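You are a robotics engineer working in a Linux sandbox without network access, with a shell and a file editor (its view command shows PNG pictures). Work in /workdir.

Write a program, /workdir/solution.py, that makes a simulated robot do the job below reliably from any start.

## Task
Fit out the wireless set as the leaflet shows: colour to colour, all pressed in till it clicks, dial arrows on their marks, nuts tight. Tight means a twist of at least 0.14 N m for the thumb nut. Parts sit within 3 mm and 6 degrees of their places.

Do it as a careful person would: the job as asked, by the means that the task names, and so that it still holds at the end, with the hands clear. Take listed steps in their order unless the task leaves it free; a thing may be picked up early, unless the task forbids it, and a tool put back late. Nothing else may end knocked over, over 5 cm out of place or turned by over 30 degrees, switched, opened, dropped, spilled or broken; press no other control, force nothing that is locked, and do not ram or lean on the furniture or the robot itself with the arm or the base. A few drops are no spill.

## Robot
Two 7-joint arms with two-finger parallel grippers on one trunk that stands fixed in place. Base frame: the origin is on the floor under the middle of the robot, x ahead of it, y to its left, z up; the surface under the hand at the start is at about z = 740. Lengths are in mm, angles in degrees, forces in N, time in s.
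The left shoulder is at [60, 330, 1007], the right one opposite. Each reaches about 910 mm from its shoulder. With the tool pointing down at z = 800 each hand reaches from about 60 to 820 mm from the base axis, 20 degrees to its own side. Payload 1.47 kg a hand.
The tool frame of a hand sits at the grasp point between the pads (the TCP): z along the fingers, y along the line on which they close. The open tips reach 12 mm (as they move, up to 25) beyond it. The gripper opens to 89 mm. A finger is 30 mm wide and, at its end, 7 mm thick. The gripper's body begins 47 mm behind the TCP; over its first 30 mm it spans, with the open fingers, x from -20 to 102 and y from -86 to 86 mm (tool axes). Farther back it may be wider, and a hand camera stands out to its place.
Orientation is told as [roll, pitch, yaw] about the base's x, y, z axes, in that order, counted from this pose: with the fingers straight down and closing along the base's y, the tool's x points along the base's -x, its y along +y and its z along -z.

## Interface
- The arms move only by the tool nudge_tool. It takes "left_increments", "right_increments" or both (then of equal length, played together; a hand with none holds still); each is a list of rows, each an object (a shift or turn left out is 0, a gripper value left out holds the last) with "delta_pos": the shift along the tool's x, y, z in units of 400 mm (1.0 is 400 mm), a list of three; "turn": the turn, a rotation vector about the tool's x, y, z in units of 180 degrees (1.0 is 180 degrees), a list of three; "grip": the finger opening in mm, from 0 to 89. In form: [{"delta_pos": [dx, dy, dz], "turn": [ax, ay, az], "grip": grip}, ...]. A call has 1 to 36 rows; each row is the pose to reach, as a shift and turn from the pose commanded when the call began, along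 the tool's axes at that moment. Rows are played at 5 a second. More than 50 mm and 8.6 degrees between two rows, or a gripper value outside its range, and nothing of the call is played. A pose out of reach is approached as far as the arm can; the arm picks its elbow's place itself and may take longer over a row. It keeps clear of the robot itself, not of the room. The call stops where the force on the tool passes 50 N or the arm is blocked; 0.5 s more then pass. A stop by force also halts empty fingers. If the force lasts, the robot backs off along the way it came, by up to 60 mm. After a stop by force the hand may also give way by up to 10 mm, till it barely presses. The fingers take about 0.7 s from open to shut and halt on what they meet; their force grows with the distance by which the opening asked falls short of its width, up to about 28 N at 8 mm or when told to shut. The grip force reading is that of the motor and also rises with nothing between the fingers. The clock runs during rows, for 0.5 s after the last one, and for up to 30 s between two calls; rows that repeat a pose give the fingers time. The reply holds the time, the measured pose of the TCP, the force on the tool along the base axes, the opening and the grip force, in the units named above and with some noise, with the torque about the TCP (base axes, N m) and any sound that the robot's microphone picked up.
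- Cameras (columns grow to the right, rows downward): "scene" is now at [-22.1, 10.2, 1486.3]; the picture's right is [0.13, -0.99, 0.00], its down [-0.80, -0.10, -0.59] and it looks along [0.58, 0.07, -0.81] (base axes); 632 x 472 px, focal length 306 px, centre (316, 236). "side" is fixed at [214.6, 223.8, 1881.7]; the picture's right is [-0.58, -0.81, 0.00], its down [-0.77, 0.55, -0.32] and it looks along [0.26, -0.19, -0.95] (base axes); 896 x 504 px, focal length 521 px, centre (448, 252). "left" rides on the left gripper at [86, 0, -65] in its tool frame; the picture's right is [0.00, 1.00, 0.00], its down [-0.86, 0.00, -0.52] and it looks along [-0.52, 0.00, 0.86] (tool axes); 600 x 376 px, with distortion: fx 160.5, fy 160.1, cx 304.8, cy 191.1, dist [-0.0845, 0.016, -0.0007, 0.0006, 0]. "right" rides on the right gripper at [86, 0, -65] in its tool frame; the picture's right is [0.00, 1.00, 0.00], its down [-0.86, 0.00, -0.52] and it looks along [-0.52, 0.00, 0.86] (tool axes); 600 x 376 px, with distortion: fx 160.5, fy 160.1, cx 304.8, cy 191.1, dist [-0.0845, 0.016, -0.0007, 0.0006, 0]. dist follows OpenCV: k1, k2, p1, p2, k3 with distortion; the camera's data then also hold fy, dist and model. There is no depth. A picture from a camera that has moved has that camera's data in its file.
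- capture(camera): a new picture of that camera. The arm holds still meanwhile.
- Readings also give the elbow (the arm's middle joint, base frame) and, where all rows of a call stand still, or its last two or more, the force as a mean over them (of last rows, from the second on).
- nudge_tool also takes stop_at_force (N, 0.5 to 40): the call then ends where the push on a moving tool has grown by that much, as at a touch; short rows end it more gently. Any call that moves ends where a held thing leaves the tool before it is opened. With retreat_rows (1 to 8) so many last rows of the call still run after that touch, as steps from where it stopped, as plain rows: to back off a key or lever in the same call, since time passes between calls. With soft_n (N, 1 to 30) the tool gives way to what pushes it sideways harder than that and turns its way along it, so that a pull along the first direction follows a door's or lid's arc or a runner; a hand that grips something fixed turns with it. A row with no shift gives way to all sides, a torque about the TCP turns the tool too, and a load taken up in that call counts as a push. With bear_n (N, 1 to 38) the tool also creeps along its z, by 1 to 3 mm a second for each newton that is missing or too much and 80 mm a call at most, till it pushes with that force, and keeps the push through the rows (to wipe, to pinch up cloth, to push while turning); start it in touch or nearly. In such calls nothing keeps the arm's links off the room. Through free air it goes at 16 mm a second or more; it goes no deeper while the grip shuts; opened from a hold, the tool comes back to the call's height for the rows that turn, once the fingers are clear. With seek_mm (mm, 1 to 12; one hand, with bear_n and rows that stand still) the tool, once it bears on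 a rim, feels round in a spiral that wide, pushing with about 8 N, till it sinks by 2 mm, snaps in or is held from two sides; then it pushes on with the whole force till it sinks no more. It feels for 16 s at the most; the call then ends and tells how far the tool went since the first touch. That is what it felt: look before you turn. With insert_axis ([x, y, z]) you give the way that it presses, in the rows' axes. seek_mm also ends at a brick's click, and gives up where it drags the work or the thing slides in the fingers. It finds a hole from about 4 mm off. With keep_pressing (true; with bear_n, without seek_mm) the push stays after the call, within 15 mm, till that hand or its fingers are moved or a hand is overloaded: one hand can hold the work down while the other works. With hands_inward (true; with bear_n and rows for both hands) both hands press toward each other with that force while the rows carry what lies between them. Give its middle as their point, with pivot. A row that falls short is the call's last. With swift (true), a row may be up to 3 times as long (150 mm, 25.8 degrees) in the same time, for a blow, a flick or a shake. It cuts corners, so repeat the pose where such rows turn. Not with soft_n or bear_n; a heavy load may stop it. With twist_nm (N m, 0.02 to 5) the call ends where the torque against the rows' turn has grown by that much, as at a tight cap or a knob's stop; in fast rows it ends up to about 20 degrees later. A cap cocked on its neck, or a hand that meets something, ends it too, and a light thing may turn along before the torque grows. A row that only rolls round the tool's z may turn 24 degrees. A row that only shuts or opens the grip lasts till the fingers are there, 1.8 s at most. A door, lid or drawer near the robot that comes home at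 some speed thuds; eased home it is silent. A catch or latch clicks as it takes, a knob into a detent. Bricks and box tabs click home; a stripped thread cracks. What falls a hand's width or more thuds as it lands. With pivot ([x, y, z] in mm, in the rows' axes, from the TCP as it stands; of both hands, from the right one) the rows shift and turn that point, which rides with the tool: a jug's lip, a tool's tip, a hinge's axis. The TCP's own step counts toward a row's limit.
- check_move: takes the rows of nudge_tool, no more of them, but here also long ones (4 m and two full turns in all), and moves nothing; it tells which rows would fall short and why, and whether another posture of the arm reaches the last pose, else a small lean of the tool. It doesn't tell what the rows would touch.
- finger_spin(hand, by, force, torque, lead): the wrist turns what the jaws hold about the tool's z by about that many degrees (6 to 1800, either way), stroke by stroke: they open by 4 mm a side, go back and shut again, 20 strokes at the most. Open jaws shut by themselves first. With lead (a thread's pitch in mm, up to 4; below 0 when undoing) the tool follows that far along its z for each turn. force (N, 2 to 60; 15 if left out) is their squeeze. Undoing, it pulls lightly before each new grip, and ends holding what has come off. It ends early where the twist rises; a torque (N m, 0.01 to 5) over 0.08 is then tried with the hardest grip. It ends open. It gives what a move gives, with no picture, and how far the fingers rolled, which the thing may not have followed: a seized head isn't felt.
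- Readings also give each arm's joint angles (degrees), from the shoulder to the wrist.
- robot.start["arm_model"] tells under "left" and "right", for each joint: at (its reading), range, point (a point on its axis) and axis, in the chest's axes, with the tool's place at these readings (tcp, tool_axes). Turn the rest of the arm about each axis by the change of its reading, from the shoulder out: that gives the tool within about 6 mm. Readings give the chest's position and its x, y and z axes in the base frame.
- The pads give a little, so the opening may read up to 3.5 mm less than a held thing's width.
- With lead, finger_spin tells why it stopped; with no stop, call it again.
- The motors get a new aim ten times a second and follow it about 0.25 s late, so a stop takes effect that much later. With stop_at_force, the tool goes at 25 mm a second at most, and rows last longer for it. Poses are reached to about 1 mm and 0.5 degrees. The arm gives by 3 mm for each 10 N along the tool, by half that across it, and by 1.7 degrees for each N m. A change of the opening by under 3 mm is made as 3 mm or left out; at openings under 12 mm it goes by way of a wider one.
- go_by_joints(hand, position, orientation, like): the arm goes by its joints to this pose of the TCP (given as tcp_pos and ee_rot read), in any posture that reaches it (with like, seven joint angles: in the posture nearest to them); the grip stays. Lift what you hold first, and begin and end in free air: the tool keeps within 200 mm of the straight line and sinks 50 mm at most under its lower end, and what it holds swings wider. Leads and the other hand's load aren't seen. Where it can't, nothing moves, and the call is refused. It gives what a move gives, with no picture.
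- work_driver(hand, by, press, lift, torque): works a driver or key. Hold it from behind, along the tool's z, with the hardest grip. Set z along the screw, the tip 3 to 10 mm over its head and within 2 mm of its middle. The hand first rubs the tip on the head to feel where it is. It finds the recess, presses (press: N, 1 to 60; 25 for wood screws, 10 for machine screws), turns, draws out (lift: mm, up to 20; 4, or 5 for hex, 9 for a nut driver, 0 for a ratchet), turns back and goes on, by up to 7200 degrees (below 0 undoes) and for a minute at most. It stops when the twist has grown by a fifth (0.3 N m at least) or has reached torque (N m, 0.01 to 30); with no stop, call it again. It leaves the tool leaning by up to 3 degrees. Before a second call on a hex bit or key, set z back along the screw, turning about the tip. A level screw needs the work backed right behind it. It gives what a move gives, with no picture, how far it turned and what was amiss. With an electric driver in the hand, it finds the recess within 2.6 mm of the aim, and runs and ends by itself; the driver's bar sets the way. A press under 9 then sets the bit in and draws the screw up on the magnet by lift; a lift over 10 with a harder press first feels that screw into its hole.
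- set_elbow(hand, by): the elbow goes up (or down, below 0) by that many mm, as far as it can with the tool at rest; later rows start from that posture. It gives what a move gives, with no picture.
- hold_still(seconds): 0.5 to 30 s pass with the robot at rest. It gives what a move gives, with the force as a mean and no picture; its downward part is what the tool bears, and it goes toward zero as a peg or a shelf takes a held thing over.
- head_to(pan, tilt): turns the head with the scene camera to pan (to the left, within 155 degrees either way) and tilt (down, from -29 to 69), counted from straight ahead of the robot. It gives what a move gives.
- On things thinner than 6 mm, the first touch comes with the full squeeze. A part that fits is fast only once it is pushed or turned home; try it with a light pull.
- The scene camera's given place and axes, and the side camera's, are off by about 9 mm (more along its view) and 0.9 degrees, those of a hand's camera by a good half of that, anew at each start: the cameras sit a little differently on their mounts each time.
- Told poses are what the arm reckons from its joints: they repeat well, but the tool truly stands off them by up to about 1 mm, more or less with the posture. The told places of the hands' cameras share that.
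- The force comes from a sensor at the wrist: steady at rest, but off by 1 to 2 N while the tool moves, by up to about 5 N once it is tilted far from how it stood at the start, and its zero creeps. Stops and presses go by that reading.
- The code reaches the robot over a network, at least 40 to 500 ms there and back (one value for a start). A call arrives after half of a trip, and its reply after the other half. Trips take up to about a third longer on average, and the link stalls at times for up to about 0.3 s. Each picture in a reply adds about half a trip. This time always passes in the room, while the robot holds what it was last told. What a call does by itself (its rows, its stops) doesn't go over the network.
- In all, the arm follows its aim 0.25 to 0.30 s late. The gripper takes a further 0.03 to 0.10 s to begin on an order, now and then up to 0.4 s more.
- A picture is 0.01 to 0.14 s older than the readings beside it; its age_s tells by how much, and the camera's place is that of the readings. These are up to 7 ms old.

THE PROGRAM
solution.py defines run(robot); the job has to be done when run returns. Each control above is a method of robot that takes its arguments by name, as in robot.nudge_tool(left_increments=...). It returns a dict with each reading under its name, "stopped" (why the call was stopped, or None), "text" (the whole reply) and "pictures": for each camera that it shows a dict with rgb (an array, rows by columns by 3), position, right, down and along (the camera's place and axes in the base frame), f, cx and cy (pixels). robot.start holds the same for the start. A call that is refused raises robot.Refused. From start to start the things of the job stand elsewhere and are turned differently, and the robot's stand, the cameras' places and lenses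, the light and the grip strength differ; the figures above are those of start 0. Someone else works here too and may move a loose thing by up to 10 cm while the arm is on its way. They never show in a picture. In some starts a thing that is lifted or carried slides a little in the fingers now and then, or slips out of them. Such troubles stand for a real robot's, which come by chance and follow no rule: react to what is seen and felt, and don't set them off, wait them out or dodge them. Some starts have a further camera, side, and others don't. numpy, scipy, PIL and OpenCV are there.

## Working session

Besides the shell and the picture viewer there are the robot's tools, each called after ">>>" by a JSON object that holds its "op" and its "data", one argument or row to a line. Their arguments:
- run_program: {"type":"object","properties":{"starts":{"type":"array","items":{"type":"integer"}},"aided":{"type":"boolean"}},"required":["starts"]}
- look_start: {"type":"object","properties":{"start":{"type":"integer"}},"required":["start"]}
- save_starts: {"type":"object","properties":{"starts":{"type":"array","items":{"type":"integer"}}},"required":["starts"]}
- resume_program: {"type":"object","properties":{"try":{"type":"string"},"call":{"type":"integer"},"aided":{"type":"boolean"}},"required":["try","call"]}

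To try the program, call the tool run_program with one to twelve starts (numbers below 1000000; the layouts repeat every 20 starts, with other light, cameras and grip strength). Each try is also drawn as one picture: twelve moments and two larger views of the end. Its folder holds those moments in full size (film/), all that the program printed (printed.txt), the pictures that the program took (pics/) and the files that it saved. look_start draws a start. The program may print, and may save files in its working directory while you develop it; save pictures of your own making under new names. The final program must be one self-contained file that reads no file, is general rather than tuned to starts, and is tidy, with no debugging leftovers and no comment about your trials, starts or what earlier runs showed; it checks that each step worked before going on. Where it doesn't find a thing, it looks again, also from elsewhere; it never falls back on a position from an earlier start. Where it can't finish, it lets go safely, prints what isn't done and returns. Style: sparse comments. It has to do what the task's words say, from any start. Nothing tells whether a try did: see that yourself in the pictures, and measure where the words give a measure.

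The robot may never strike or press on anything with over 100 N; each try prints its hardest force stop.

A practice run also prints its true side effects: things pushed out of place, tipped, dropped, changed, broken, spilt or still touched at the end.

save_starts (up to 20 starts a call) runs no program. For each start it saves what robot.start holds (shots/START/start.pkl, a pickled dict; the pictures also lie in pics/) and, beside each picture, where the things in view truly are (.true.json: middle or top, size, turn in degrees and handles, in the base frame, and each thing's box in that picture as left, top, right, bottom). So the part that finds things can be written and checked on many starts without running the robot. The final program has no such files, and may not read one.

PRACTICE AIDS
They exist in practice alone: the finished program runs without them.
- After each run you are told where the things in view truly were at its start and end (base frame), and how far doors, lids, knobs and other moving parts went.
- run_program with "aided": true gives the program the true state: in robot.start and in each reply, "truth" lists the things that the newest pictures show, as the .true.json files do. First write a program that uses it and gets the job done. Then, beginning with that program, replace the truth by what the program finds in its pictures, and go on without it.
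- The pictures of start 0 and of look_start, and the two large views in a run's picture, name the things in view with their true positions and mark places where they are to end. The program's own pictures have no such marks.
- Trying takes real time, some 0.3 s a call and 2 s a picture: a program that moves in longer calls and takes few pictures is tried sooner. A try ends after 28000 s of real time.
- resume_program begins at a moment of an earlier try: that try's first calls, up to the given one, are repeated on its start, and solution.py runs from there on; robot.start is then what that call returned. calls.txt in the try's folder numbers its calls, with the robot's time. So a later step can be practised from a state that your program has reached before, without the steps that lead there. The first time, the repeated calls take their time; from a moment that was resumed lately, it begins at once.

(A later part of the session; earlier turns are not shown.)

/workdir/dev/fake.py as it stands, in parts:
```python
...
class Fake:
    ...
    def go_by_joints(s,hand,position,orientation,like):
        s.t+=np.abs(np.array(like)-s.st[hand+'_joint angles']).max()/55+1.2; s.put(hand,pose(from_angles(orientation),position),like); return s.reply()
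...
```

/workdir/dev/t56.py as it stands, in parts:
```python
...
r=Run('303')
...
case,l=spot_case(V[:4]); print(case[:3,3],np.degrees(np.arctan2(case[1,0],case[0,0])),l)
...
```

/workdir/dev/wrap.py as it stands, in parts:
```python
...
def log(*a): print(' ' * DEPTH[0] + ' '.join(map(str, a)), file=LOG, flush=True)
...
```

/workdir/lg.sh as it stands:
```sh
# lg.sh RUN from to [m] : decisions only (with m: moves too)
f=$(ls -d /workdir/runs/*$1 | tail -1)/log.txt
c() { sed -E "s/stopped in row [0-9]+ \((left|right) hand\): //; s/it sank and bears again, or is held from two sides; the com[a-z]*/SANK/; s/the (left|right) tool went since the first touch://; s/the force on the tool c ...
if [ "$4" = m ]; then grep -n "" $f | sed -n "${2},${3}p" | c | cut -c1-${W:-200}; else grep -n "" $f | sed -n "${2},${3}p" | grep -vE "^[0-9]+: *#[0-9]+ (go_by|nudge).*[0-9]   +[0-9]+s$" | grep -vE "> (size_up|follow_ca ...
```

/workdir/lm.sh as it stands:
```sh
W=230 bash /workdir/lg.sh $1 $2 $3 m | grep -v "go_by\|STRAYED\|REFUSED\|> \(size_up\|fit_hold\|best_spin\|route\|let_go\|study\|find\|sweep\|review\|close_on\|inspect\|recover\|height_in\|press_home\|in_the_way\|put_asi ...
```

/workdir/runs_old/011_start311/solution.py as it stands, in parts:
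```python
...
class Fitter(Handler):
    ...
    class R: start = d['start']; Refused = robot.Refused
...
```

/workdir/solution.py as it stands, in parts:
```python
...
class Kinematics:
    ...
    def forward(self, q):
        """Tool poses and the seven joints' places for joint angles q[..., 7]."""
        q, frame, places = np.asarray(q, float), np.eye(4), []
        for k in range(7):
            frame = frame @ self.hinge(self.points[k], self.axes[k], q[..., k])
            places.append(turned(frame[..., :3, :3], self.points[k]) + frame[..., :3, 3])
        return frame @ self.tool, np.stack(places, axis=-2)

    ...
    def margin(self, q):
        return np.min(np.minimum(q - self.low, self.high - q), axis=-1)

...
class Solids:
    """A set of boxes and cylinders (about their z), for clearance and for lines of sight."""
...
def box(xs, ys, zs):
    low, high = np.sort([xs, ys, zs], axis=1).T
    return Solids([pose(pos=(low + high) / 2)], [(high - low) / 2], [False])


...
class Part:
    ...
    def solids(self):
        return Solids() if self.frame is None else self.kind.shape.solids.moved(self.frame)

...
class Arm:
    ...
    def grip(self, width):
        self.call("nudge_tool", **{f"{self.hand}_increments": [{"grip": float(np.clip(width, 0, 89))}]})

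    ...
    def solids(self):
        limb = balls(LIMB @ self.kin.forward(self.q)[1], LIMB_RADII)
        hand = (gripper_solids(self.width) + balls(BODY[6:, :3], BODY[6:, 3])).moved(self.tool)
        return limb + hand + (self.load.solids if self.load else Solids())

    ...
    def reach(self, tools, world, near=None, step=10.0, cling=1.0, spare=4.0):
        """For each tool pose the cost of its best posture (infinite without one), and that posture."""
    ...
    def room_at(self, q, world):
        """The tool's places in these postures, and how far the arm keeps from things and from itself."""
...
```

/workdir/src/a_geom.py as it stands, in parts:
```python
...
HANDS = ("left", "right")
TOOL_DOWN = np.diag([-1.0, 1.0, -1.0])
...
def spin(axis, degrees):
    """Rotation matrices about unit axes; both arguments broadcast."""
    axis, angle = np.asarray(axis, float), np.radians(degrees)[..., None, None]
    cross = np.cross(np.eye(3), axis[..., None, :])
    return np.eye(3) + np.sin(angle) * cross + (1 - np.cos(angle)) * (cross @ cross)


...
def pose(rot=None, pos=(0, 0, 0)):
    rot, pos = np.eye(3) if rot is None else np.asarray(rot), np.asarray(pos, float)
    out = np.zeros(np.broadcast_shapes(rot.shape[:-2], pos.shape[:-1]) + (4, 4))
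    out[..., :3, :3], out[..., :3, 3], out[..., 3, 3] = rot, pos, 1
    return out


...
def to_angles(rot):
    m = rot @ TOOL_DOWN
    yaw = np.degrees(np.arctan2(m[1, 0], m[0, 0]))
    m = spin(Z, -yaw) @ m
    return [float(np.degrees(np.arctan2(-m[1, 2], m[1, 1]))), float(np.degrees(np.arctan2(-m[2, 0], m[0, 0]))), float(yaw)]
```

```bash
cd /workdir && cat src/a_geom.py | sed -n 1,40p && cat > dev/x13.py <<'E'

def run(robot):
    state = dict(robot.start, clicks=0); L, R = [Arm(robot, h, state) for h in HANDS]
    np.set_printoptions(precision=1, suppress=True, linewidth=200)
    F = open('log.txt', 'w'); T = [0]
    def go(arm, q, tag=''):
        q = np.array(q, float); t = arm.kin.forward(q)[0]; q0 = arm.q
        t0 = robot.hold_still(seconds=0.5)['time']
        try: r = robot.go_by_joints(hand=arm.hand, position=t[:3, 3].tolist(), orientation=to_angles(t[:3, :3]), like=q.tolist())
        except robot.Refused as e:
            print(tag, 'REFUSED', e, q0, q, file=F, flush=True); return
        state.update({k: v for k, v in r.items() if k.startswith(HANDS)})
        extra = [l[:150] for l in r['text'].split('\n') if l and not l.startswith(('left_', 'right_', 'time', 'chest', 'head pan', 'stopped'))]
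        print(tag, 'dt %.2f max %.0f' % (r['time'] - t0, np.abs(q - q0).max()), 'from', q0.round(), 'like', q.round(), 'off', (arm.q - q).round(), r['stopped'], extra, file=F, flush=True)
    tools = pose(spin(Z, np.arange(0, 360, 30)) @ TOOL_DOWN, (330, -440, 1130)); c, q = R.reach(tools, Solids(), R.q, cling=3.0); go(R, q[c.argmin()], 'park')
    a, b = np.array([-15, 32, -15, 112, -131, -73, 30.]), np.array([-24, 31, 31, 142, -68, -71, -10.])
    up = np.array([0, -25, 0, 0, 0, 0, 0]); L.grip(13)
    t = L.kin.forward(L.q)[0]; go(L, L.q + up * 0.4, 'up')
    go(L, b + up, 'b up'); go(L, b, 'b'); go(L, (a + b) / 2, 'half'); go(L, b, 'b'); go(L, 0.72 * a + 0.28 * b, '28'); go(L, b, 'b')
    for k in (1, 0.6, 0.3):
        go(L, b + k * up, 'b up'); go(L, a + k * up, 'a up %.1f' % k); go(L, b + k * up, 'b up %.1f' % k)
    dice = np.random.default_rng(0); n = 0; world = box((200, 1500), (-1500, 1500), (0, 900)) + box((680, 1500), (-1500, 1500), (0, 1050)) + R.solids()
    while n < 70:
        q = L.q + dice.normal(0, 1, 7) * (15, 12, 15, 15, 40, 30, 40) * dice.uniform(0.2, 1.3)
        if L.kin.margin(q) < 10 or abs(q[2]) > 70: continue
        p, g = L.room_at(np.linspace(L.q, q, 12), world)
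        if g[1:].min() < 25 or p[-1, 2] > 1200 or p[-1, 0] < 330 or not -50 < p[-1, 1] < 500 or np.linalg.norm(p - np.linspace(p[0], p[-1], 12), axis=1).max() > 140: 
            T[0] += 1
            if T[0] > 30000: break
            continue
        go(L, q, 'rnd'); n += 1
E
cat src/[a-j]_*.py dev/x13.py > solution.py; python -c "import ast;ast.parse(open('/workdir/solution.py').read())"
```

```text
"""Fit out the wireless set: link, nuts, cartridge, knobs, dials, plugs, coils, valves."""
import itertools
from contextlib import suppress
from copy import copy
from dataclasses import dataclass, field
from functools import cached_property

import cv2
import numpy as np
from scipy import ndimage
from scipy.optimize import least_squares
from scipy.sparse.csgraph import dijkstra
from scipy.spatial.transform import Rotation

X, Y, Z = np.eye(3)
HANDS = ("left", "right")
TOOL_DOWN = np.diag([-1.0, 1.0, -1.0])


class Trouble(Exception):
    """A step did not work out."""


# ---------------------------------------------------------------- geometry

def unit(v):
    v = np.asarray(v, float)
    return v / np.maximum(np.linalg.norm(v, axis=-1, keepdims=True), 1e-12)


def dot(a, b):
    return np.sum(np.multiply(a, b), axis=-1)


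def wrap(degrees, period=360.0):
    return (degrees + period / 2) % period - period / 2


def spin(axis, degrees):
    """Rotation matrices about unit axes; both arguments broadcast."""
```

>>> {"op": "run_program", "data": {
  "starts": [904]
}}

```text
start 904: the program ran to its end; ended at 248 s after 175 calls; force stops 0; side effects: none; picture: runs/019_start904/film.png
truly, at the start (base frame, mm): wireless case middle [595.0, 130.0, 792.0], turned -90.0 degrees; copper link middle [443.0, -199.0, 766.0], turned -88.0 degrees; thumb nut middle [543.0, 612.0, 747.0], turned -96.0 degrees; thumb nut middle [486.0, 602.0, 747.0], turned 7.0 degrees; resistor cartridge middle [508.0, -252.0, 766.0], turned -88.0 degrees; small knob middle [457.0, -51.0, 751.0], turned -168.0 degrees; small knob middle [675.0, -120.0, 767.0], turned 149.0 degrees; tuning dial middle [568.0, -123.0, 767.0], turned -160.0 degrees; tuning dial middle [589.0, -242.0, 767.0], turned -38.0 degrees; red plug middle [434.0, 308.0, 747.0], turned 173.0 degrees; yellow plug middle [396.0, 339.0, 747.0], turned -118.0 degrees; blue plug middle [392.0, 298.0, 747.0], turned 80.0 degrees; green coil middle [683.0, -191.0, 792.0], turned -88.0 degrees; red coil middle [685.0, -253.0, 788.0], turned -88.0 degrees; cream coil middle [697.0, -361.0, 749.0], turned -9.0 degrees; silver valve middle [656.0, 606.0, 759.0], turned -95.0 degrees
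truly, at the end (base frame, mm): wireless case middle [595.0, 130.0, 792.0], turned -90.0 degrees; copper link middle [443.0, -199.0, 766.0], turned -88.0 degrees; thumb nut middle [543.0, 612.0, 747.0], turned -96.0 degrees; thumb nut middle [486.0, 602.0, 747.0], turned 7.0 degrees; resistor cartridge middle [508.0, -252.0, 766.0], turned -88.0 degrees; small knob middle [457.0, -51.0, 751.0], turned -168.0 degrees; small knob middle [675.0, -120.0, 767.0], turned 149.0 degrees; tuning dial middle [568.0, -123.0, 767.0], turned -160.0 degrees; tuning dial middle [589.0, -242.0, 767.0], turned -38.0 degrees; red plug middle [434.0, 308.0, 747.0], turned 173.0 degrees; yellow plug middle [396.0, 339.0, 747.0], turned -118.0 degrees; blue plug middle [392.0, 298.0, 747.0], turned 80.0 degrees; green coil middle [683.0, -191.0, 792.0], turned -88.0 degrees; red coil middle [685.0, -253.0, 788.0], turned -88.0 degrees; cream coil middle [697.0, -361.0, 749.0], turned -9.0 degrees; silver valve middle [656.0, 606.0, 759.0], turned -95.0 degrees
```

```bash
cd /workdir && sed 's/  */ /g; s/\[ /[/g; s/\.\([] ]\)/\1/g; s/-0\([] ]\)/0\1/g' runs/019_start904/log.txt | cut -c1-210 | head -17; grep rnd runs/019_start904/log.txt | awk '{print $5, $3}' | sort -n | tr '\n' ';'
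```

```text
park dt 2.00 max 22 from [78 -37 -43 120 -24 89 -139] like [55 -56 -38 118 -33 109 -130] off [-1 1 0 0 1 -1 -1] None []
up dt 1.00 max 10 from [60 -22 -21 112 -8 89 -139] like [60 -32 -21 112 -8 89 -139] off [-1 0 1 0 0 0 0] None []
b up dt 3.90 max 160 from [59 -32 -20 112 -7 89 -140] like [-24 6 31 142 -68 -71 -10] off [-49 72 85 14 101 54 -124] None []
b dt 1.70 max 124 from [-73 78 116 156 33 -17 -134] like [-24 31 31 142 -68 -71 -10] off [-48 56 53 15 49 54 -79] None []
half dt 3.10 max 99 from [-72 88 84 157 -19 -17 -89] like [-20 32 8 127 -100 -72 10] off [0 0 0 0 0 0 0] None []
b dt 1.40 max 32 from [-19 32 8 127 -100 -72 10] like [-24 31 31 142 -68 -71 -10] off [0 0 0 0 0 0 0] None []
28 dt 1.60 max 45 from [-24 31 30 142 -68 -71 -10] like [-18 32 -2 120 -113 -72 19] off [0 0 0 0 0 0 0] None []
b dt 1.70 max 45 from [-18 32 -2 120 -113 -73 19] like [-24 31 31 142 -68 -71 -10] off [0 0 0 0 0 0 0] None []
b up dt 1.20 max 25 from [-24 31 30 142 -68 -71 -10] like [-24 6 31 142 -68 -71 -10] off [-1 0 1 0 0 0 0] None []
a up 1.0 dt 2.00 max 63 from [-25 6 32 142 -68 -71 -10] like [-15 7 -15 112 -131 -73 30] off [-2 0 2 0 0 0 0] None []
b up 1.0 dt 4.20 max 63 from [-17 7 -13 112 -131 -73 30] like [-24 6 31 142 -68 -71 -10] off [-50 71 83 15 94 55 -117] None []
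b up dt 1.00 max 117 from [-74 77 114 157 26 -16 -127] like [-24 16 31 142 -68 -71 -10] off [-48 68 75 15 93 54 -116] None []
a up 0.6 dt 4.10 max 156 from [-72 84 106 157 25 -16 -126] like [-15 17 -15 112 -131 -73 30] off [-1 0 1 0 0 0 0] None []
b up 0.6 dt 4.40 max 63 from [-16 17 -14 112 -131 -73 30] like [-24 16 31 142 -68 -71 -10] off [-47 71 79 13 108 53 -130] None []
b up dt 0.90 max 130 from [-71 87 110 155 40 -18 -140] like [-24 24 31 142 -68 -71 -10] off [-47 68 73 13 107 53 -129] None []
a up 0.3 dt 4.20 max 170 from [-71 92 104 155 39 -18 -139] like [-15 24 -15 112 -131 -73 30] off [0 0 0 0 0 0 0] None []
b up 0.3 dt 4.00 max 63 from [-16 24 -15 112 -131 -73 30] like [-24 24 31 142 -68 -71 -10] off [135 -110 -122 -10 -89 65 57] None []
5 1.00;6 1.10;7 0.90;8 0.90;8 1.00;10 1.00;10 1.80;11 1.00;11 1.00;11 1.80;12 1.00;12 1.00;12 1.00;12 1.80;13 1.00;14 1.20;14 1.80;15 1.20;15 1.80;15 1.90;16 1.10;16 1.10;16 1.30;16 1.30;16 1.90;17 1.20;17 1.20;17 1.30;17 2.00;19 1.10;19 1.10;19 1.20;19 1.20;21 1.20;22 1.20;23 2.00;26 2.10;27 1.30;28 1.40;29 1.30;31 1.40;32 1.40;32 1.40;32 1.50;33 1.40;35 1.50;35 2.20;36 1.50;38 1.60;39 1.70;41 2.50;42 1.80;44 1.40;44 1.70;45 2.50;47 2.50;48 1.70;48 2.50;52 1.70;54 2.00;55 1.90;56 1.90;57 1.80;66 2.10;66 2.10;66 2.20;69 2.30;72 2.20;74 2.20;81 2.50;
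```

```bash
cd /workdir && cat > dev/t103.py <<'E'
import re,glob,numpy as np
n=0
for f in sorted(glob.glob('runs/01[0-8]_*/log.txt')):
    L=open(f).read().split('\n'); n+=sum('go_by' in l for l in L)
    for i,l in enumerate(L):
        if 'STRAYED' in l:
            a,b=[np.array(x.split(),float) for x in re.findall(r'\[([^\]]*)\]',l)[:2]]; o=b-a
            if np.abs(np.r_[o[[1,3,5]],o[0]+o[2],o[4]+o[6]]).max()>12:
                print(f[5:17],i,a.astype(int),b.astype(int),re.sub(' +',' ',L[i+1])[:62],'STOP' if 'stopped' in L[i+1] or 'blocked' in L[i+1] else '')
print(n)
E
python dev/t103.py | sed 's/  */ /g; s/\[ /[/g'| cut -c1-170 | tail -50; grep rnd runs/019_start904/log.txt | sed 's/.*off//' | sed 's/  */ /g; s/-0\./0./g' | sort | uniq -c | sort -rn | head -20
```

```text
010_start303 1120 [-34 59 -4 58 -1 53 20] [-35 58 -2 57 6 54 -32] #948 go_by l t=1596 [670.2 756.7 820.5] [-3. 12. -173.] F [- STOP
010_start303 1462 [-17 30 29 153 -51 -73 60] [-66 82 81 164 -10 -37 -13] #1228 go_by r t=2051 [443.8 -52.1 956.7] [-84. 22. 153.] F [- 
010_start303 1475 [-37 32 53 139 -2 22 24] [-46 44 64 146 -2 7 13] #1235 go_by r t=2061 [417.2 -68.3 762.9] [-39. -4. 179.] F [- STOP
010_start311 1148 [40 34 -3 134 8 -68 110] [-2 46 48 132 10 -72 76] #849 go_by r t=1631 [565. 12. 935.6] [-80. -20. 116.] F [0.8 
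010_start314 759 [39 31 -17 59 -97 -34 6] [17 35 32 49 -153 -24 37] #568 go_by r t=1277 [593.1 179. 1261.7] [82. -8. -31.] F [
010_start316 166 [-12 34 17 137 -80 -75 31] [104 -88 -93 156 10 -1 -78] #164 go_by r t=302 [431.3 -47.2 963.7] [-81. 67. 178.] F [-0. 
012_start406 1868 [-16 7 3 127 1 64 -132] [-14 23 18 111 -14 53 -142] #1518 go_by l t=2806 [570. 330.9 826.7] [7. 3. 27.] F [-1.9 STOP
012_start411 993 [16 35 3 122 -54 -65 -90] [55 47 -44 117 -43 -84 -68] #758 go_by r t=1608 [540.3 42.5 961.5] [80. -17. -21.] F [-0 
012_start412 40 [2 -57 -15 145 81 27 85] [46 -63 -37 122 165 -20 -21] #53 go_by l t=96 [438.4 393.1 1297.6] [128. -87. -148.] F [
012_start415 1592 [31 28 1 139 -16 -68 -42] [-18 44 58 141 -8 -62 -80] #1167 go_by r t=2707 [516.8 37.6 961.6] [77. 44. -52.] F [0 
014_start500 514 [7 37 25 143 -28 -74 -35] [-26 59 62 147 -22 -61 -70] #414 go_by r t=941 [461.1 43.2 933.7] [75. 66. -46.] F [1.4 
014_start500 1106 [81 28 -24 144 57 -73 -10] [-46 -89 90 157 -4 -27 85] #803 go_by l t=1591 [479.7 54. 990.2] [-71. 82. 105.] F [-1.6 
014_start504 403 [4 39 28 138 -43 -73 -40] [-36 82 75 146 -24 -43 -100] #336 go_by r t=799 [437.1 78.5 964.2] [89. 58. -21.] F [0.2 
014_start514 436 [36 -16 -12 114 -3 81 -110] [36 -1 -5 116 -1 64 -60] #344 go_by l t=829 [464.8 93. 983.1] [-1. -0. 89.] F [1.6 0.4 STOP
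014_start515 4099 [11 62 0 46 7 67 126] [11 44 2 62 5 70 129] #3192 go_by l t=5123 [725.6 155.6 923.3] [-0. -8. -63.] F [- STOP
014_start515 4122 [2 36 10 89 21 38 -60] [1 37 12 82 11 53 -55] #3203 go_by l t=5137 [707.3 167.8 892.1] [4. 18. 122.] F [-6 STOP
015_start600 528 [8 35 18 139 -42 -70 -12] [-40 74 74 148 -18 -42 -76] #428 go_by r t=928 [463. 42.6 933.7] [50. 77. -65.] F [-0.3 
015_start601 248 [-39 37 3 95 26 87 -151] [-29 33 10 94 25 90 -145] #224 go_by l t=516 [521.3 377.2 867.5] [-0. 47. 62.] F [0.3 STOP
016_start700 552 [7 33 10 130 -53 -68 -35] [-49 80 82 144 -8 -29 -122] #446 go_by r t=1072 [516.7 15.2 961.2] [79. 44. -32.] F [1. 
016_start700 628 [8 36 5 131 -53 -72 -28] [-45 63 63 140 -46 -38 -71] #496 go_by r t=1165 [520.8 -12.5 939. ] [77. 54. -37.] F [1 
016_start707 1053 [-38 9 -12 102 -17 51 -26] [-44 32 -1 82 2 55 -84] #786 go_by l t=1788 [530.5 795.5 923.3] [-10. 2. 142.] F [-3. STOP
016_start712 847 [-64 17 46 161 -103 -78 114] [45 -72 -63 176 45 43 -9] #628 go_by l t=1281 [303.8 147.4 1023.9] [89. -14. -172.] F 
018_start804 827 [-24 31 31 142 -68 -71 -10] [-19 38 -1 115 -119 -64 27] #634 go_by l t=1433 [468.2 242.3 838. ] [-3. 53. 92.] F [0.1 STOP
018_start817 209 [-15 36 21 125 -82 -68 110] [-68 92 81 143 -44 3 37] #200 go_by l t=477 [491.8 42.4 974.7] [84. -2. -167.] F [-0. 
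018_start817 226 [-86 79 110 125 -3 38 26] [-94 57 108 124 33 44 1] #211 go_by l t=493 [542. 209.2 1169.5] [84. -2. -168.] F [- 
55173
      6  [0. 0. 0. 0. 0. 0. 0.] None []
      4  [-1. 0. 0. 0. 0. 0. 0.] None []
      3  [-2. 1. 1. 0. 1. -1. 0.] None []
      2  [-2. 0. 2. 0. 0. 0. 0.] None []
      2  [-1. 0. 1. 0. 0. 0. 0.] None []
      2  [ 0. 0. 0. 0. 0. 0. 0.] None []
      1  [0. 1. 0. 0. 1. -1. 0.] None []
      1  [-7. 2. 5. 1. 1. -5. -2.] None []
      1  [-6. 2. 4. 0. 2. -2. -1.] None []
      1  [-5. 2. 4. 0. 1. -1. 0.] None []
      1  [-5. 1. 4. 0. 1. -2. 0.] None []
      1  [-5. 1. 4. 0. 1. -1. 1.] None []
      1  [-5. 1. 4. 0. 1. -1. 0.] None []
      1  [-5. 1. 4. 0. 0. -1. 1.] None []
      1  [-4. 4. 1. 0. 4. -4. -1.] None []
      1  [-4. 2. 4. 0. 1. -2. -1.] None []
      1  [-4. 1. 4. 0. 1. -1. 0.] None []
      1  [-4. 1. 3. 0. 1. -1. 0.] None []
      1  [-4. 1. 3. 0. 0. -1. 0.] None []
      1  [-4. 0. 4. 0. 1. -1. 0.] None []
```

```bash
cd /workdir; C=220 bash lm.sh 018_start803 318 405 "s/xx//" | head -75
```

```text
320:    < fit_hold [[524.7 51.7 966.7] z[46 89 2] x-138 0.55 0.51]
321:   < show_hold  left <cartridge [524.2 51.1 965.9] z[46 89 -1] x125 s=0.54 | T-off [1.8 2.9 0.1] yaw=-117.0 tilt=4>
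324:  #273 l t=834 [648 154.5 879.2] [0 -30 -87] g 12.0
325:  #274 l t=835 [648.2 154.7 879.6] [0 -30 -87] g 12.0
326:  > feel_in left <cartridge [648.7 145.2 855.1] z[-5 100 0] x-177 s=0.54 | T-off [0.3 1.8 -0.1] yaw=-87.0 tilt=4> seat cartridge [649.2 144.7 828 ] z[-5 100 0] x-177 0
327:   #275 l t=837 [648.2 154.8 870.3] [0 -30 -87] g 12.0
328:   #276 l t=845 [647.9 154.7 854.8] [2 -30 -88] g 12.0 {bear_n: 12, seek_mm: 3}  SANK [ [-0.9, 0.2, -0.2]]
329:  < feel_in True left <cartridge [649.1 145.1 830.4] z[-5 100 -1] x175 s=0.54 | T-off [-0.1 1.9 0.6] yaw=-88.0 tilt=6>
330:  > push 42
331:   #277 l t=847 [647.9 154.8 854.8] [2 -30 -88] F [-4.1 1 7.9] g 12.0
332:   #278 l t=848 [647.7 154.8 854.7] [3 -30 -89] F [-3.9 0.4 14.8] g 12.0
333:   #279 l t=850 [647.9 154.8 854.7] [2 -30 -88] F [-0.4 -0.2 19.7] g 12.0
334:   #280 l t=852 [647.9 154.4 854.1] [3 -30 -88] F [1.4 -0.7 26.7] g 12.0
335:   #281 l t=854 [648.2 154.5 853.1] [2 -30 -88] F [1.7 -1.5 33.6] g 12.0
336:   #282 l t=855 [648.3 154.5 852.1] [2 -30 -88] F [2.4 -1.6 39.8] g 12.0
337:   #283 l t=857 [648.1 155.8 847.2] [2 -30 -88] F [-1 0.2 1.8] g 12.0  the force on the tool passed its limit at 74 N (the read
338:   #284 l t=858 [648.3 155.6 847.2] [2 -30 -88] F [-1.3 1.2 2.6] g 12.0
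339:  < push 7.60
340: < insert False left <cartridge [649.6 146.1 822.8] z[-5 100 0] x177 s=0.54 | T-off [-0.6 0.9 8.2] yaw=-87.0 tilt=9>
342:  #285 l t=859 [648.1 154.7 847.5] [2 -30 -88] F [0.9 1 2.2] g 15.6
343:  #286 l t=861 [647.5 152.7 856.2] [2 -30 -88] g 16.0
344:  #287 l t=863 [646.5 146.3 896.1] [3 -30 -88] g 16.0
347:  #288 l t=865 [646.7 146.2 896.4] [3 -30 -88] g 88.3
351: < height_in 2.75 <cartridge [649.1 144.8 830.8] z[5 -100 -1] x93 s=0.67 | T-off [-0.1 2.2 0.2] yaw=-87.0 tilt=10>
354:  #295 l t=878 [648.9 145.2 890.9] [-0 0 30] g 0.0
355:  #296 l t=880 [648.7 145.2 868.7] [-0 0 30] g 0.0
356:  #297 l t=882 [649.4 145.7 860.9] [0 0 30] g 0.0 {saf: 4}  FORCE asked; 
357:  > push 44
358:   #298 l t=884 [649.8 145.2 860.8] [-0 0 30] F [-0.6 1 6.4] g 0.0
359:   #299 l t=886 [650.3 145.1 860.7] [0 -0 30] F [-1.8 0.2 13.5] g 0.0
360:   #300 l t=888 [649.6 145.3 860.6] [-0 0 30] F [0 -0.8 21.1] g 0.0
361:   #301 l t=890 [649.8 145.2 860.5] [0 1 30] F [0.4 -1.6 29 ] g 0.0
362:   #302 l t=892 [649.7 145.1 860.4] [0 0 30] F [-0.1 -2.5 37.3] g 0.0
363:   #303 l t=894 [650.8 145.3 860.8] [-0 0 30] F [-0.3 0.1 2.3] g 0.0  the arm was blocked (hand on something outside)
364:   #304 l t=895 [649.6 145.3 860.7] [-0 0 30] F [0.4 -0.5 2.3] g 0.0
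365:  < push 0.10
366:  #305 l t=896 [648.6 145.3 900 ] [0 0 30] g 0.0
367: < press_home False <cartridge [649.1 144.8 830.8] z[5 -100 -1] x93 s=0.67 | T-off [-0.1 3.2 0.2] yaw=-88.0 tilt=10>
369:  #306 l t=898 [648.8 145.4 899.8] [0 0 30] g 88.7
373: < height_in 2.84 <cartridge [649 144.8 830.8] z[4 -100 -1] x93 s=0.67 | T-off [0 3.2 0.2] yaw=-88.0 tilt=10>
376:  #313 l t=911 [649.2 145 890.9] [0 0 -150] g 0.0
377:  #314 l t=913 [649.1 145.1 868.4] [0 0 -150] g 0.0
378:  #315 l t=916 [649.4 145.1 860.8] [0 0 -150] g 0.0 {saf: 4}  FORCE asked; 
379:  > push 44
380:   #316 l t=917 [650.4 145.4 860.8] [0 0 -150] F [-0.1 0.8 6.1] g 0.0
381:   #317 l t=919 [649.9 145.3 860.7] [-0 0 -150] F [-0.5 1.5 14.4] g 0.0
382:   #318 l t=921 [649.6 145.2 860.5] [-0 0 -150] F [-0.3 2.5 21.4] g 0.0
383:   #319 l t=922 [649.6 145.4 860.4] [0 0 -150] F [0.9 2.4 29.2] g 0.0
384:   #320 l t=924 [649.7 145.4 860.4] [0 -0 -150] F [0.7 1.4 37.4] g 0.0
385:   #321 l t=926 [650.8 145.2 860.8] [0 0 -150] g 0.0  the arm was blocked (hand on something outside)
386:   #322 l t=928 [649.3 145.2 860.8] [0 -0 -150] F [0.4 0.6 2.2] g 0.0
387:  < push 0.00
388:  #323 l t=930 [648.3 145.7 899.3] [0 0 -150] g 0.0
389:  #324 l t=931 [649.6 144.6 901.5] [0 0 -150] g 0.0
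390: < press_home False <cartridge [649 144.8 830.8] z[4 -100 -1] x93 s=0.67 | T-off [0 2.2 0.2] yaw=-88.0 tilt=10>
392:  #325 l t=932 [649.6 144.7 901.6] [0 0 -150] g 88.7
396: < height_in 3.66 <cartridge [649.1 144.8 831.7] z[5 -100 0] x93 s=0.66 | T-off [-0.1 2.2 -0.7] yaw=-88.0 tilt=10>
397: ~ the cartridge is not fast
398:! advance TROUBLE the cartridge is not fast
401:> track_case
405:< track_case 
```

```bash
cd /workdir && grep -n "passed its limit" runs/01[4568]_*/log.txt | grep "#" | sed 's/  */ /g; s/runs\///; s/\/log.txt//; s/the force on the tool passed its limit at//; s/(the r.*//' | cut -c1-170; python dev/sm.py 018 805 | cut -c1-900; C=200 bash lm.sh 018_start805 2005 2042 "s/xx//"
```

```text
014_start504:1952: #1413 go_by l t=2404 [673.3 248.8 992.3] [ 1. 1. 35.] F [-0.4 0.8 -0.9] g 42.8 stopped (left):  68 N 
014_start509:3260: #2556 go_by l t=4312 [690.1 144.9 922.2] [ 1. -9. 56.] F [-1. 0. 1.6] g 88.7 stopped (left):  89 N 
014_start515:4088: #3188 go_by l t=5118 [700. 175.2 912.3] [ -4. -9. -38.] F [-12.5 -2.6 4.9] g 89.1 stopped (left):  57 N 
014_start515:4101: #3192 go_by l t=5123 [725.6 155.6 923.3] [ -0. -8. -63.] F [-3.6 0.7 5.2] g 88.8 stopped (left):  56 N 
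014_start515:4111: #3194 go_by l t=5127 [726.6 176.6 923.3] [ 2. 10. -180.] F [-1.8 -0.9 4.4] g 88.8 stopped (left):  85 N 
014_start515:4124: #3203 go_by l t=5137 [707.3 167.8 892.1] [ 4. 18. 122.] F [-6.4 0.2 4.5] g 88.8 stopped (left):  54 N 
015_start609:948: #677 nudge l t=1521 [597.4 73.1 897. ] [ 0. 16. -1.] F [ 0. -0.3 -1.1] g 18.7 row 3 (left):  50 N 
016_start700:1106: #806 nudge l t=1772 [551.7 272. 769.2] [ 2. -7. -88.] F [ 0.9 -0.3 -0.2] g 35.6 row 1 (left):  50 N 
016_start714:421: #324 nudge l t=534 [596.6 107.4 844.2] [ 0. 0. 78.] F [-0.4 -0.4 0.5] g 22.1 {'stop_at_force': 3} row 10 (left):  50 N 
016_start714:1123: #816 nudge l t=1316 [597.1 106.8 844.1] [ -0. 0. -113.] F [-1.5 0.7 1.1] g 22.1 {'stop_at_force': 3} row 10 (left):  50 N 
018_start803:337: #283 nudge l t=857 [648.1 155.8 847.2] [ 2. -30. -88.] F [-1. 0.2 1.8] g 12.0 row 2 (left):  74 N 
018_start803:1019: #741 nudge l t=1791 [576.1 264.8 854.1] [ 0. 0. -147.] F [-0.9 0.2 3.2] g 13.7 row 4 (left):  51 N 
018_start804:829: #634 go_by l t=1433 [468.2 242.3 838. ] [-3. 53. 92.] F [ 0.1 0.3 -0.5] g 12.8 stopped (left):  103 N 
018_start805:276: #236 nudge l t=577 [413.9 495.7 780.7] [ 0. -30. -85.] F [-0.2 -0.1 -0.1] g 13.3 row 1 (left):  50 N 
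805 link:moved@102; nut:miss@248,h; redP:lost@631,h; yellowP:h,again@826,again@854,loose@882,lost@912,again@995,again@1023,notin@1028,rest,rest,rv,rv; greenC:h,again@1386,again@1413,notin@1418,rest,lost@1505,again@1598,again@1625,notin@1631,rest,rv,rv,rv,lost@1852,rv,rv,rv,miss@2035,miss@2078,rv,rv,h,noroom@2250,rest,again@2353,again@2379; creamC:h,again@2555; silverV:rest; blueV:rest,rv,rv,rv; orangeV:rest,rv,rv,rv {'~ out of reach': 2, 'STRAYED': 22, 'REFUSED': 15} END 23:20:44 cpu 330 rss 601 t 4729.6
2010:  < size_up True <green coil [558.8 455.8 805.5] z[0 0 100] x116 s=0.33 | T-off [6.2 -9.8 -1.5] yaw=90.0 tilt=0>
2017:  < size_up True <green coil [559.6 455.4 805.5] z[0 0 100] x105 s=0.32 | T-off [5.4 -9.4 -1.5] yaw=90.0 tilt=0>
2019:  < size_up True <silver valve [512.8 542.5 775.1] z[36 -92 13] x-72 s=0.44 | T-off [59.2 47.5 -16.1] yaw=124.0 tilt=83>
2021:  < size_up True <orange valve [467 425 775.1] z[6 99 13] x87 s=0.45 >
2022: < inspect [v1609 v1612 v1615 v1618 v1622] <green coil [559.6 455.4 805.5] z[0 0 100] x105 s=0.32 | T-off [5.4 -9.4 -1.5] yaw=90.0 tilt=0>
2024: < route move 1.3 [grip left w19 [0 0.3 42 ] z[0 0 -100] x-90] -> [649.4 285.9 880.5] z[0 0 100] x90 SEAT
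2028:  #1626 l t=3137 [562.6 453.9 875.7] [-0 1 -165] F [0.4 -0.7 7.3] g 39.3
2029:  #1627 l t=3138 [558.6 455.8 868.9] [-0 0 -165] F [0.8 1 5.2] g 40.3
2030:  #1628 l t=3140 [557.1 456.1 842.4] [-0 -0 -165] g 39.3 {saf: 7} 
2031:  #1629 l t=3141 [557.2 456.2 842.7] [-0 -0 -165] g 39.3
2032:  #1630 l t=3143 [559.8 454.5 892.8] [-0 -0 -165] g 39.3
2033:  ~ the green coil was not caught
2034: ! close_on TROUBLE the green coil was not caught
2035:! advance TROUBLE the green coil was not caught
2038:> track_case
2039: #1631 l t=3145 [559.7 454.8 893.1] [-0 -0 -165] g 88.4 [heard: crash]
```

```bash
cd /workdir && grep -n "heard" runs/018_start805/log.txt | grep -v "snap\|click" | cut -c1-200; sed -n 2023,2033p runs/018_start805/log.txt | cut -c1-230; cat dev/t90.py dev/t92.py; python dev/t90.py 018_start805 1609 1612 1615 1618 1622 1625
```

```text
2039: #1631 nudge l t=3145 [559.7 454.8 893.1] [  -0.   -0. -165.] F [0.3 0.  0.4] g 88.4   ['heard: crash', 'stops so far: 3, the hardest at 50 N'] 2s
 > route <green coil [559.6 455.4 805.5] z[  0   0 100] x105 s=0.32 | T-off [ 5.4 -9.4 -1.5] yaw=90.0 tilt=0> seat green coil True
 < route move 1.3 ['grip left w19 [ 0.   0.3 42. ] z[   0    0 -100] x-90'] -> [649.4 285.9 880.5] z[  0   0 100] x90 SEAT cpu 0.3
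 > close_on <green coil [559.6 455.4 805.5] z[  0   0 100] x105 s=0.32 | T-off [ 5.4 -9.4 -1.5] yaw=90.0 tilt=0> grip left w19 [ 0.   0.3 42. ] z[   0    0 -100] x-90
  #1623 go_by l t=3134 [ 430.1  179.9 1080.2] [ -0.   0. 135.] F [0.3 0.  0.4] g 88.9   ['stops so far: 3, the hardest at 50 N'] 4s
  #1624 go_by l t=3136 [558.9 456.8 891.2] [   0.   -0. -165.] F [ 0.  -0.5  0.2] g 88.9   ['stops so far: 3, the hardest at 50 N'] 1s
  #1626 nudge l t=3137 [562.6 453.9 875.7] [  -0.    1. -165.] F [ 0.4 -0.7  7.3] g 39.3   ['stops so far: 3, the hardest at 50 N'] 1s
  #1627 nudge l t=3138 [558.6 455.8 868.9] [  -0.    0. -165.] F [0.8 1.  5.2] g 40.3   ['stops so far: 3, the hardest at 50 N'] 1s
  #1628 nudge l t=3140 [557.1 456.1 842.4] [  -0.   -0. -165.] F [0.2 0.2 0.5] g 39.3 {'stop_at_force': 7}  ['stops so far: 3, the hardest at 50 N'] 3s
  #1629 nudge l t=3141 [557.2 456.2 842.7] [  -0.   -0. -165.] F [0.1 0.2 0.3] g 39.3   ['stops so far: 3, the hardest at 50 N'] 1s
  #1630 nudge l t=3143 [559.8 454.5 892.8] [  -0.   -0. -165.] F [0.1 0.  0.2] g 39.3   ['stops so far: 3, the hardest at 50 N'] 3s
  ~ the green coil was not caught
# raw views: python dev/t90.py RUN n n n
exec(open('/workdir/dev/base.py').read())
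r=Run(sys.argv[1]); ims=[]
for n in sys.argv[2:]:
    n=min(r.ids,key=lambda k:abs(k-int(n))); im=(255*(r.view(n).image/255.)**.7).astype(np.uint8); cv2.putText(im,f'v{n}',(2,14),0,.5,(255,0,255),1); ims.append(im)
save('/tmp/a.png',tile(ims,2 if len(ims)<5 else 3))
# zoom on a place in the views of a run: python dev/t92.py RUN x y z from to [R]
exec(open('/workdir/dev/base.py').read())
r=Run(sys.argv[1]); c=np.array(sys.argv[2:5],float); V=r.views(int(sys.argv[5]),int(sys.argv[6])); R=float(sys.argv[7]) if len(sys.argv)>7 else 50
print('near',r.room.near,'far',r.room.far,'left',r.room.left,'right',r.room.right,'trays',r.room.trays[:,:2,3])
V=sorted([v for v in V if v.shows(c[None],Solids())[0]],key=lambda v:np.linalg.norm(v.eye-c))[:8]
save('/tmp/a.png',tile([zoom(v,c,R,250,label=f'v{v.n} d{np.linalg.norm(v.eye-c):.0f}') for v in V],4))
```

View /tmp/a.png

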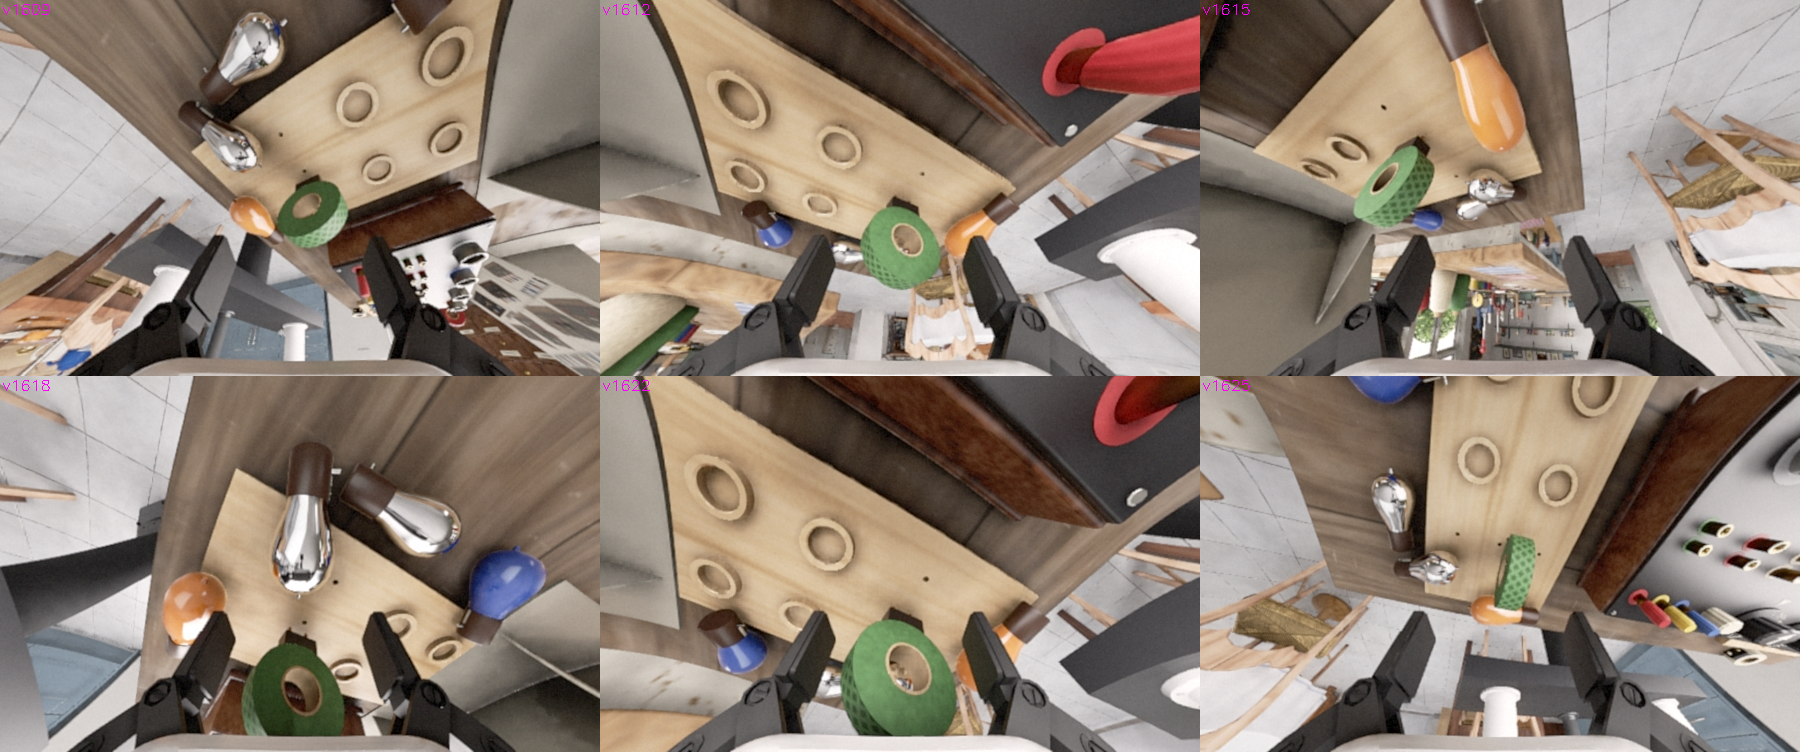

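```bash
cd /workdir && C=190 bash lm.sh 018_start805 1325 1470 "s/xx//" | grep -v "^[0-9]*: *#.* g 8[89]" | head -80
```

```text
1325:   #988 r t=2069 [570.9 -39.3 965.3] [19 -56 96] g 32.8
1328: < hand_over  right
1329: > show_hold left <green coil [534.2 40 939.2] z[32 -37 87] x22 s=0.62 | T-off [-4.2 4 -12.2] yaw=21.0 tilt=30>
1339:  < fit_hold [[524.3 76.5 942.8] z[10 -48 87] x-8 0.65 0.64]
1340: < show_hold  left <green coil [524 75.2 942.6] z[10 -48 87] x-9 s=0.62 | T-off [-1 5.8 -11.6] yaw=-9.0 tilt=30>
1341: > insert left <green coil [524 75.2 942.6] z[10 -48 87] x-9 s=0.62 | T-off [-1 5.8 -11.6] yaw=-9.0 tilt=30> seat green coil arr(2, 4, 4)
1344:  #1003 l t=2095 [640 285.8 953.5] [0 45 -180] g 18.7
1347:   < fit_hold [[652.7 285.9 906.8] z[0 0 100] x90 0.77 0.52]
1349:  #1005 l t=2096 [640 285.7 953.9] [0 45 -180] g 18.7
1350:  > feel_in left <green coil [649.5 285.7 904.7] z[0 0 100] x90 s=0.62 | T-off [4.5 0.3 -16.7] yaw=90.0 tilt=4> seat green coil [649.7 285.2 880.5] z[0 0 100] x90 0
1351:   #1006 l t=2097 [640.2 284.7 944.2] [0 45 -180] g 18.7
1352:   #1007 l t=2115 [641.7 287.7 932.7] [1 45 -180] F [-2.1 -0.7 8.8] g 19.2 {bear_n: 12, seek_mm: 3}  [ [0.7, 2.2, -0.9]]
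1353:  < feel_in True left <green coil [651.5 287.3 883.6] z[-1 1 100] x90 s=0.62 | T-off [3.5 -0.3 -15.6] yaw=90.0 tilt=3>
1354:  > push 42
1355:   #1008 l t=2117 [643.8 287.4 932.6] [0 46 -180] F [-1.7 -1.1 13.6] g 19.2
1356:   #1009 l t=2118 [642.6 288.4 932.4] [1 46 -180] F [2.9 -0.6 20.9] g 19.2
1357:   #1010 l t=2120 [642.8 287.2 932.4] [1 45 -180] F [5.3 -0.7 28.8] g 18.7
1358:   #1011 l t=2122 [643.9 287.1 931.9] [0 44 180] F [5.3 -2.2 38.2] g 18.7
1359:   #1012 l t=2124 [642.4 287 923.3] [1 45 -180] F [7.6 -1.7 36.9] g 18.7
1360:   #1013 l t=2126 [638.9 287.9 906.8] [0 43 -180] F [4.2 -1.8 28.9] g 18.7
1361:   #1014 l t=2127 [641.8 289.2 906 ] [-0 45 -180] F [-1.8 0 7.2] g 18.7
1362:  < push 25.90
1363:  #1015 l t=2130 [641.7 289.4 948.6] [-0 45 -180] g 18.7
1364:  #1016 l t=2131 [641.5 289.5 953.6] [0 45 -180] g 18.7
1365:  > show_hold left <green coil [651.2 289.5 904.5] z[0 0 100] x90 s=0.62 | T-off [8.8 -0.5 10.5] yaw=90.0 tilt=0>
1374:   < fit_hold [[530.6 91.6 949.5] z[0 -71 70] x-180 0.44 0.35]
1375:  < show_hold  left <green coil [530.6 91.6 949.5] z[0 -71 70] x-180 s=0.62 | T-off [0.4 -13.6 1.5] yaw=-180.0 tilt=1>
1378:  #1028 l t=2150 [656.2 285.7 955.7] [-0 -0 -180] g 18.7
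1381:   < fit_hold [[649.6 285.8 908.5] z[2 0 100] x90 0.52 0.47]
1383:  #1030 l t=2151 [656.2 285.7 955.9] [-0 -0 -180] g 18.7
1384:  > feel_in left <green coil [649.6 285.8 904.6] z[0 0 100] x90 s=0.62 | T-off [-8.6 0.2 11.4] yaw=90.0 tilt=46> seat green coil [649.3 285.8 880.5] z[0 0 100] x90 1
1385:   #1031 l t=2152 [655.8 285.9 946.6] [-0 -0 -180] g 18.7
1386:   #1032 l t=2173 [658.3 291 893.1] [0 -2 -180] F [1.3 0.7 7.9] g 18.7 {bear_n: 12, seek_mm: 4}  [ [2.6, 5.3, -6.5]]
1387:  < feel_in False left <green coil [650.2 290.7 842.1] z[3 0 100] x90 s=0.62 | T-off [-11.2 0.3 16.9] yaw=90.0 tilt=59>
1388:  #1033 l t=2176 [656.1 291.2 949.3] [0 -2 -180] g 18.7
1389:  #1034 l t=2177 [658.6 290.9 955.8] [0 -2 -180] g 18.7
1390:  > show_hold left <green coil [650.2 290.6 904.8] z[4 0 100] x90 s=0.62 | T-off [-11.2 0.4 17.2] yaw=90.0 tilt=59>
1401:   < fit_hold [[530.7 93.2 964.2] z[0 -95 31] x0 0.30 0.26]
1402:  < show_hold  left <green coil [530.4 68.3 938.5] z[0 -4 100] x0 s=0.62 | T-off [0.6 11.7 17.5] yaw=0.0 tilt=59>
1405:  #1049 l t=2204 [656.2 285.9 956 ] [-0 -0 -180] g 18.7
1408:   < fit_hold [[637.8 285.9 909.1] z[43 0 91] x90 0.52 0.44]
1410:  #1051 l t=2205 [656.2 285.9 955.8] [-0 -0 -180] g 18.7
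1411:  > feel_in left <green coil [649.7 285.9 904.5] z[0 0 100] x91 s=0.62 | T-off [-11.7 0.1 15.5] yaw=91.0 tilt=54> seat green coil [649.6 285.8 880.5] z[0 0 100] x90 2
1412:   #1052 l t=2206 [656.1 285.7 946.6] [-0 -0 -180] F [0.2 0.1 0 ] g 18.7
1413:   #1053 l t=2225 [661.4 289.4 887.5] [-0 -1 -179] F [0.4 0.4 1.7] g 18.7 {bear_n: 12, seek_mm: 5}  SANK [ [5.1, 3.7, -6.3]]
1414:  < feel_in False left <green coil [654 289.5 836.4] z[2 -1 100] x91 s=0.62 | T-off [-13 -0.5 24.6] yaw=91.0 tilt=72>
1415:  #1054 l t=2228 [661.5 289.3 955.7] [-0 -1 -179] g 18.7
1416:  ~ the green coil did not go in
1417: ! insert TROUBLE the green coil did not go in
1418:! advance TROUBLE the green coil did not go in
1420: #1055 l t=2230 [661.6 289.4 980.4] [-0 -1 -179] g 18.7
1421: > show_hold left <green coil [654.2 289.5 929.3] z[2 -1 100] x91 s=0.62 | T-off [-14.2 -0.5 24.7] yaw=91.0 tilt=72>
1432:  < fit_hold [[530.7 92.6 963.4] z[1 -95 33] x1 0.31 0.22]
1433: < show_hold  left <green coil [531.4 67.5 938.6] z[-1 -2 100] x1 s=0.62 | T-off [-0.4 13.5 24.4] yaw=1.0 tilt=72>
1434: > lay_down left <green coil [531.4 67.5 938.6] z[-1 -2 100] x1 s=0.62 | T-off [-0.4 13.5 24.4] yaw=1.0 tilt=72> arr(48, 4, 4)
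1437:  #1070 l t=2256 [566.2 439.8 875.3] [-0 0 90] g 18.7
1440:   < fit_hold [[566.2 458.7 828.7] z[0 -42 91] x-0 0.41 0.27]
1441:   > show_hold left <green coil [566.2 446.2 824 ] z[0 0 100] x0 s=0.62 | T-off [0.8 14.8 24 ] yaw=0.0 tilt=71>
1453:    < fit_hold [[531.5 93.8 963.2] z[0 -94 34] x-0 0.32 0.23]
1454:   < show_hold  left <green coil [531.5 93.8 963.2] z[0 -94 34] x-0 s=0.62 | T-off [-0.5 -11.8 -0.2] yaw=0.0 tilt=71>
1458:  #1086 l t=2286 [565.7 460.5 863.3] [-0 70 90] g 18.7
1459:  #1087 l t=2287 [565.7 460.6 863.5] [-0 70 90] F [0.2 0 0 ] g 18.7
1460:  #1088 l t=2288 [566.3 460.8 851.4] [-0 70 90] F [0.3 0.2 0 ] g 18.7 {saf: 4} 
1461:  #1089 l t=2291 [565.9 460.8 839.6] [-0 70 90] g 18.7 {saf: 3} 
1463:   #1090 l t=2292 [566 460.9 839.7] [-0 70 90] F [0.3 0.2 1.1] g 32.5
1464:   #1091 l t=2293 [565.7 462 849.4] [-0 70 90] g 32.5
1465:   #1092 l t=2296 [565.3 469.2 888.7] [-0 70 90] g 32.5
1467: < lay_down  left
1469:> track_case
```

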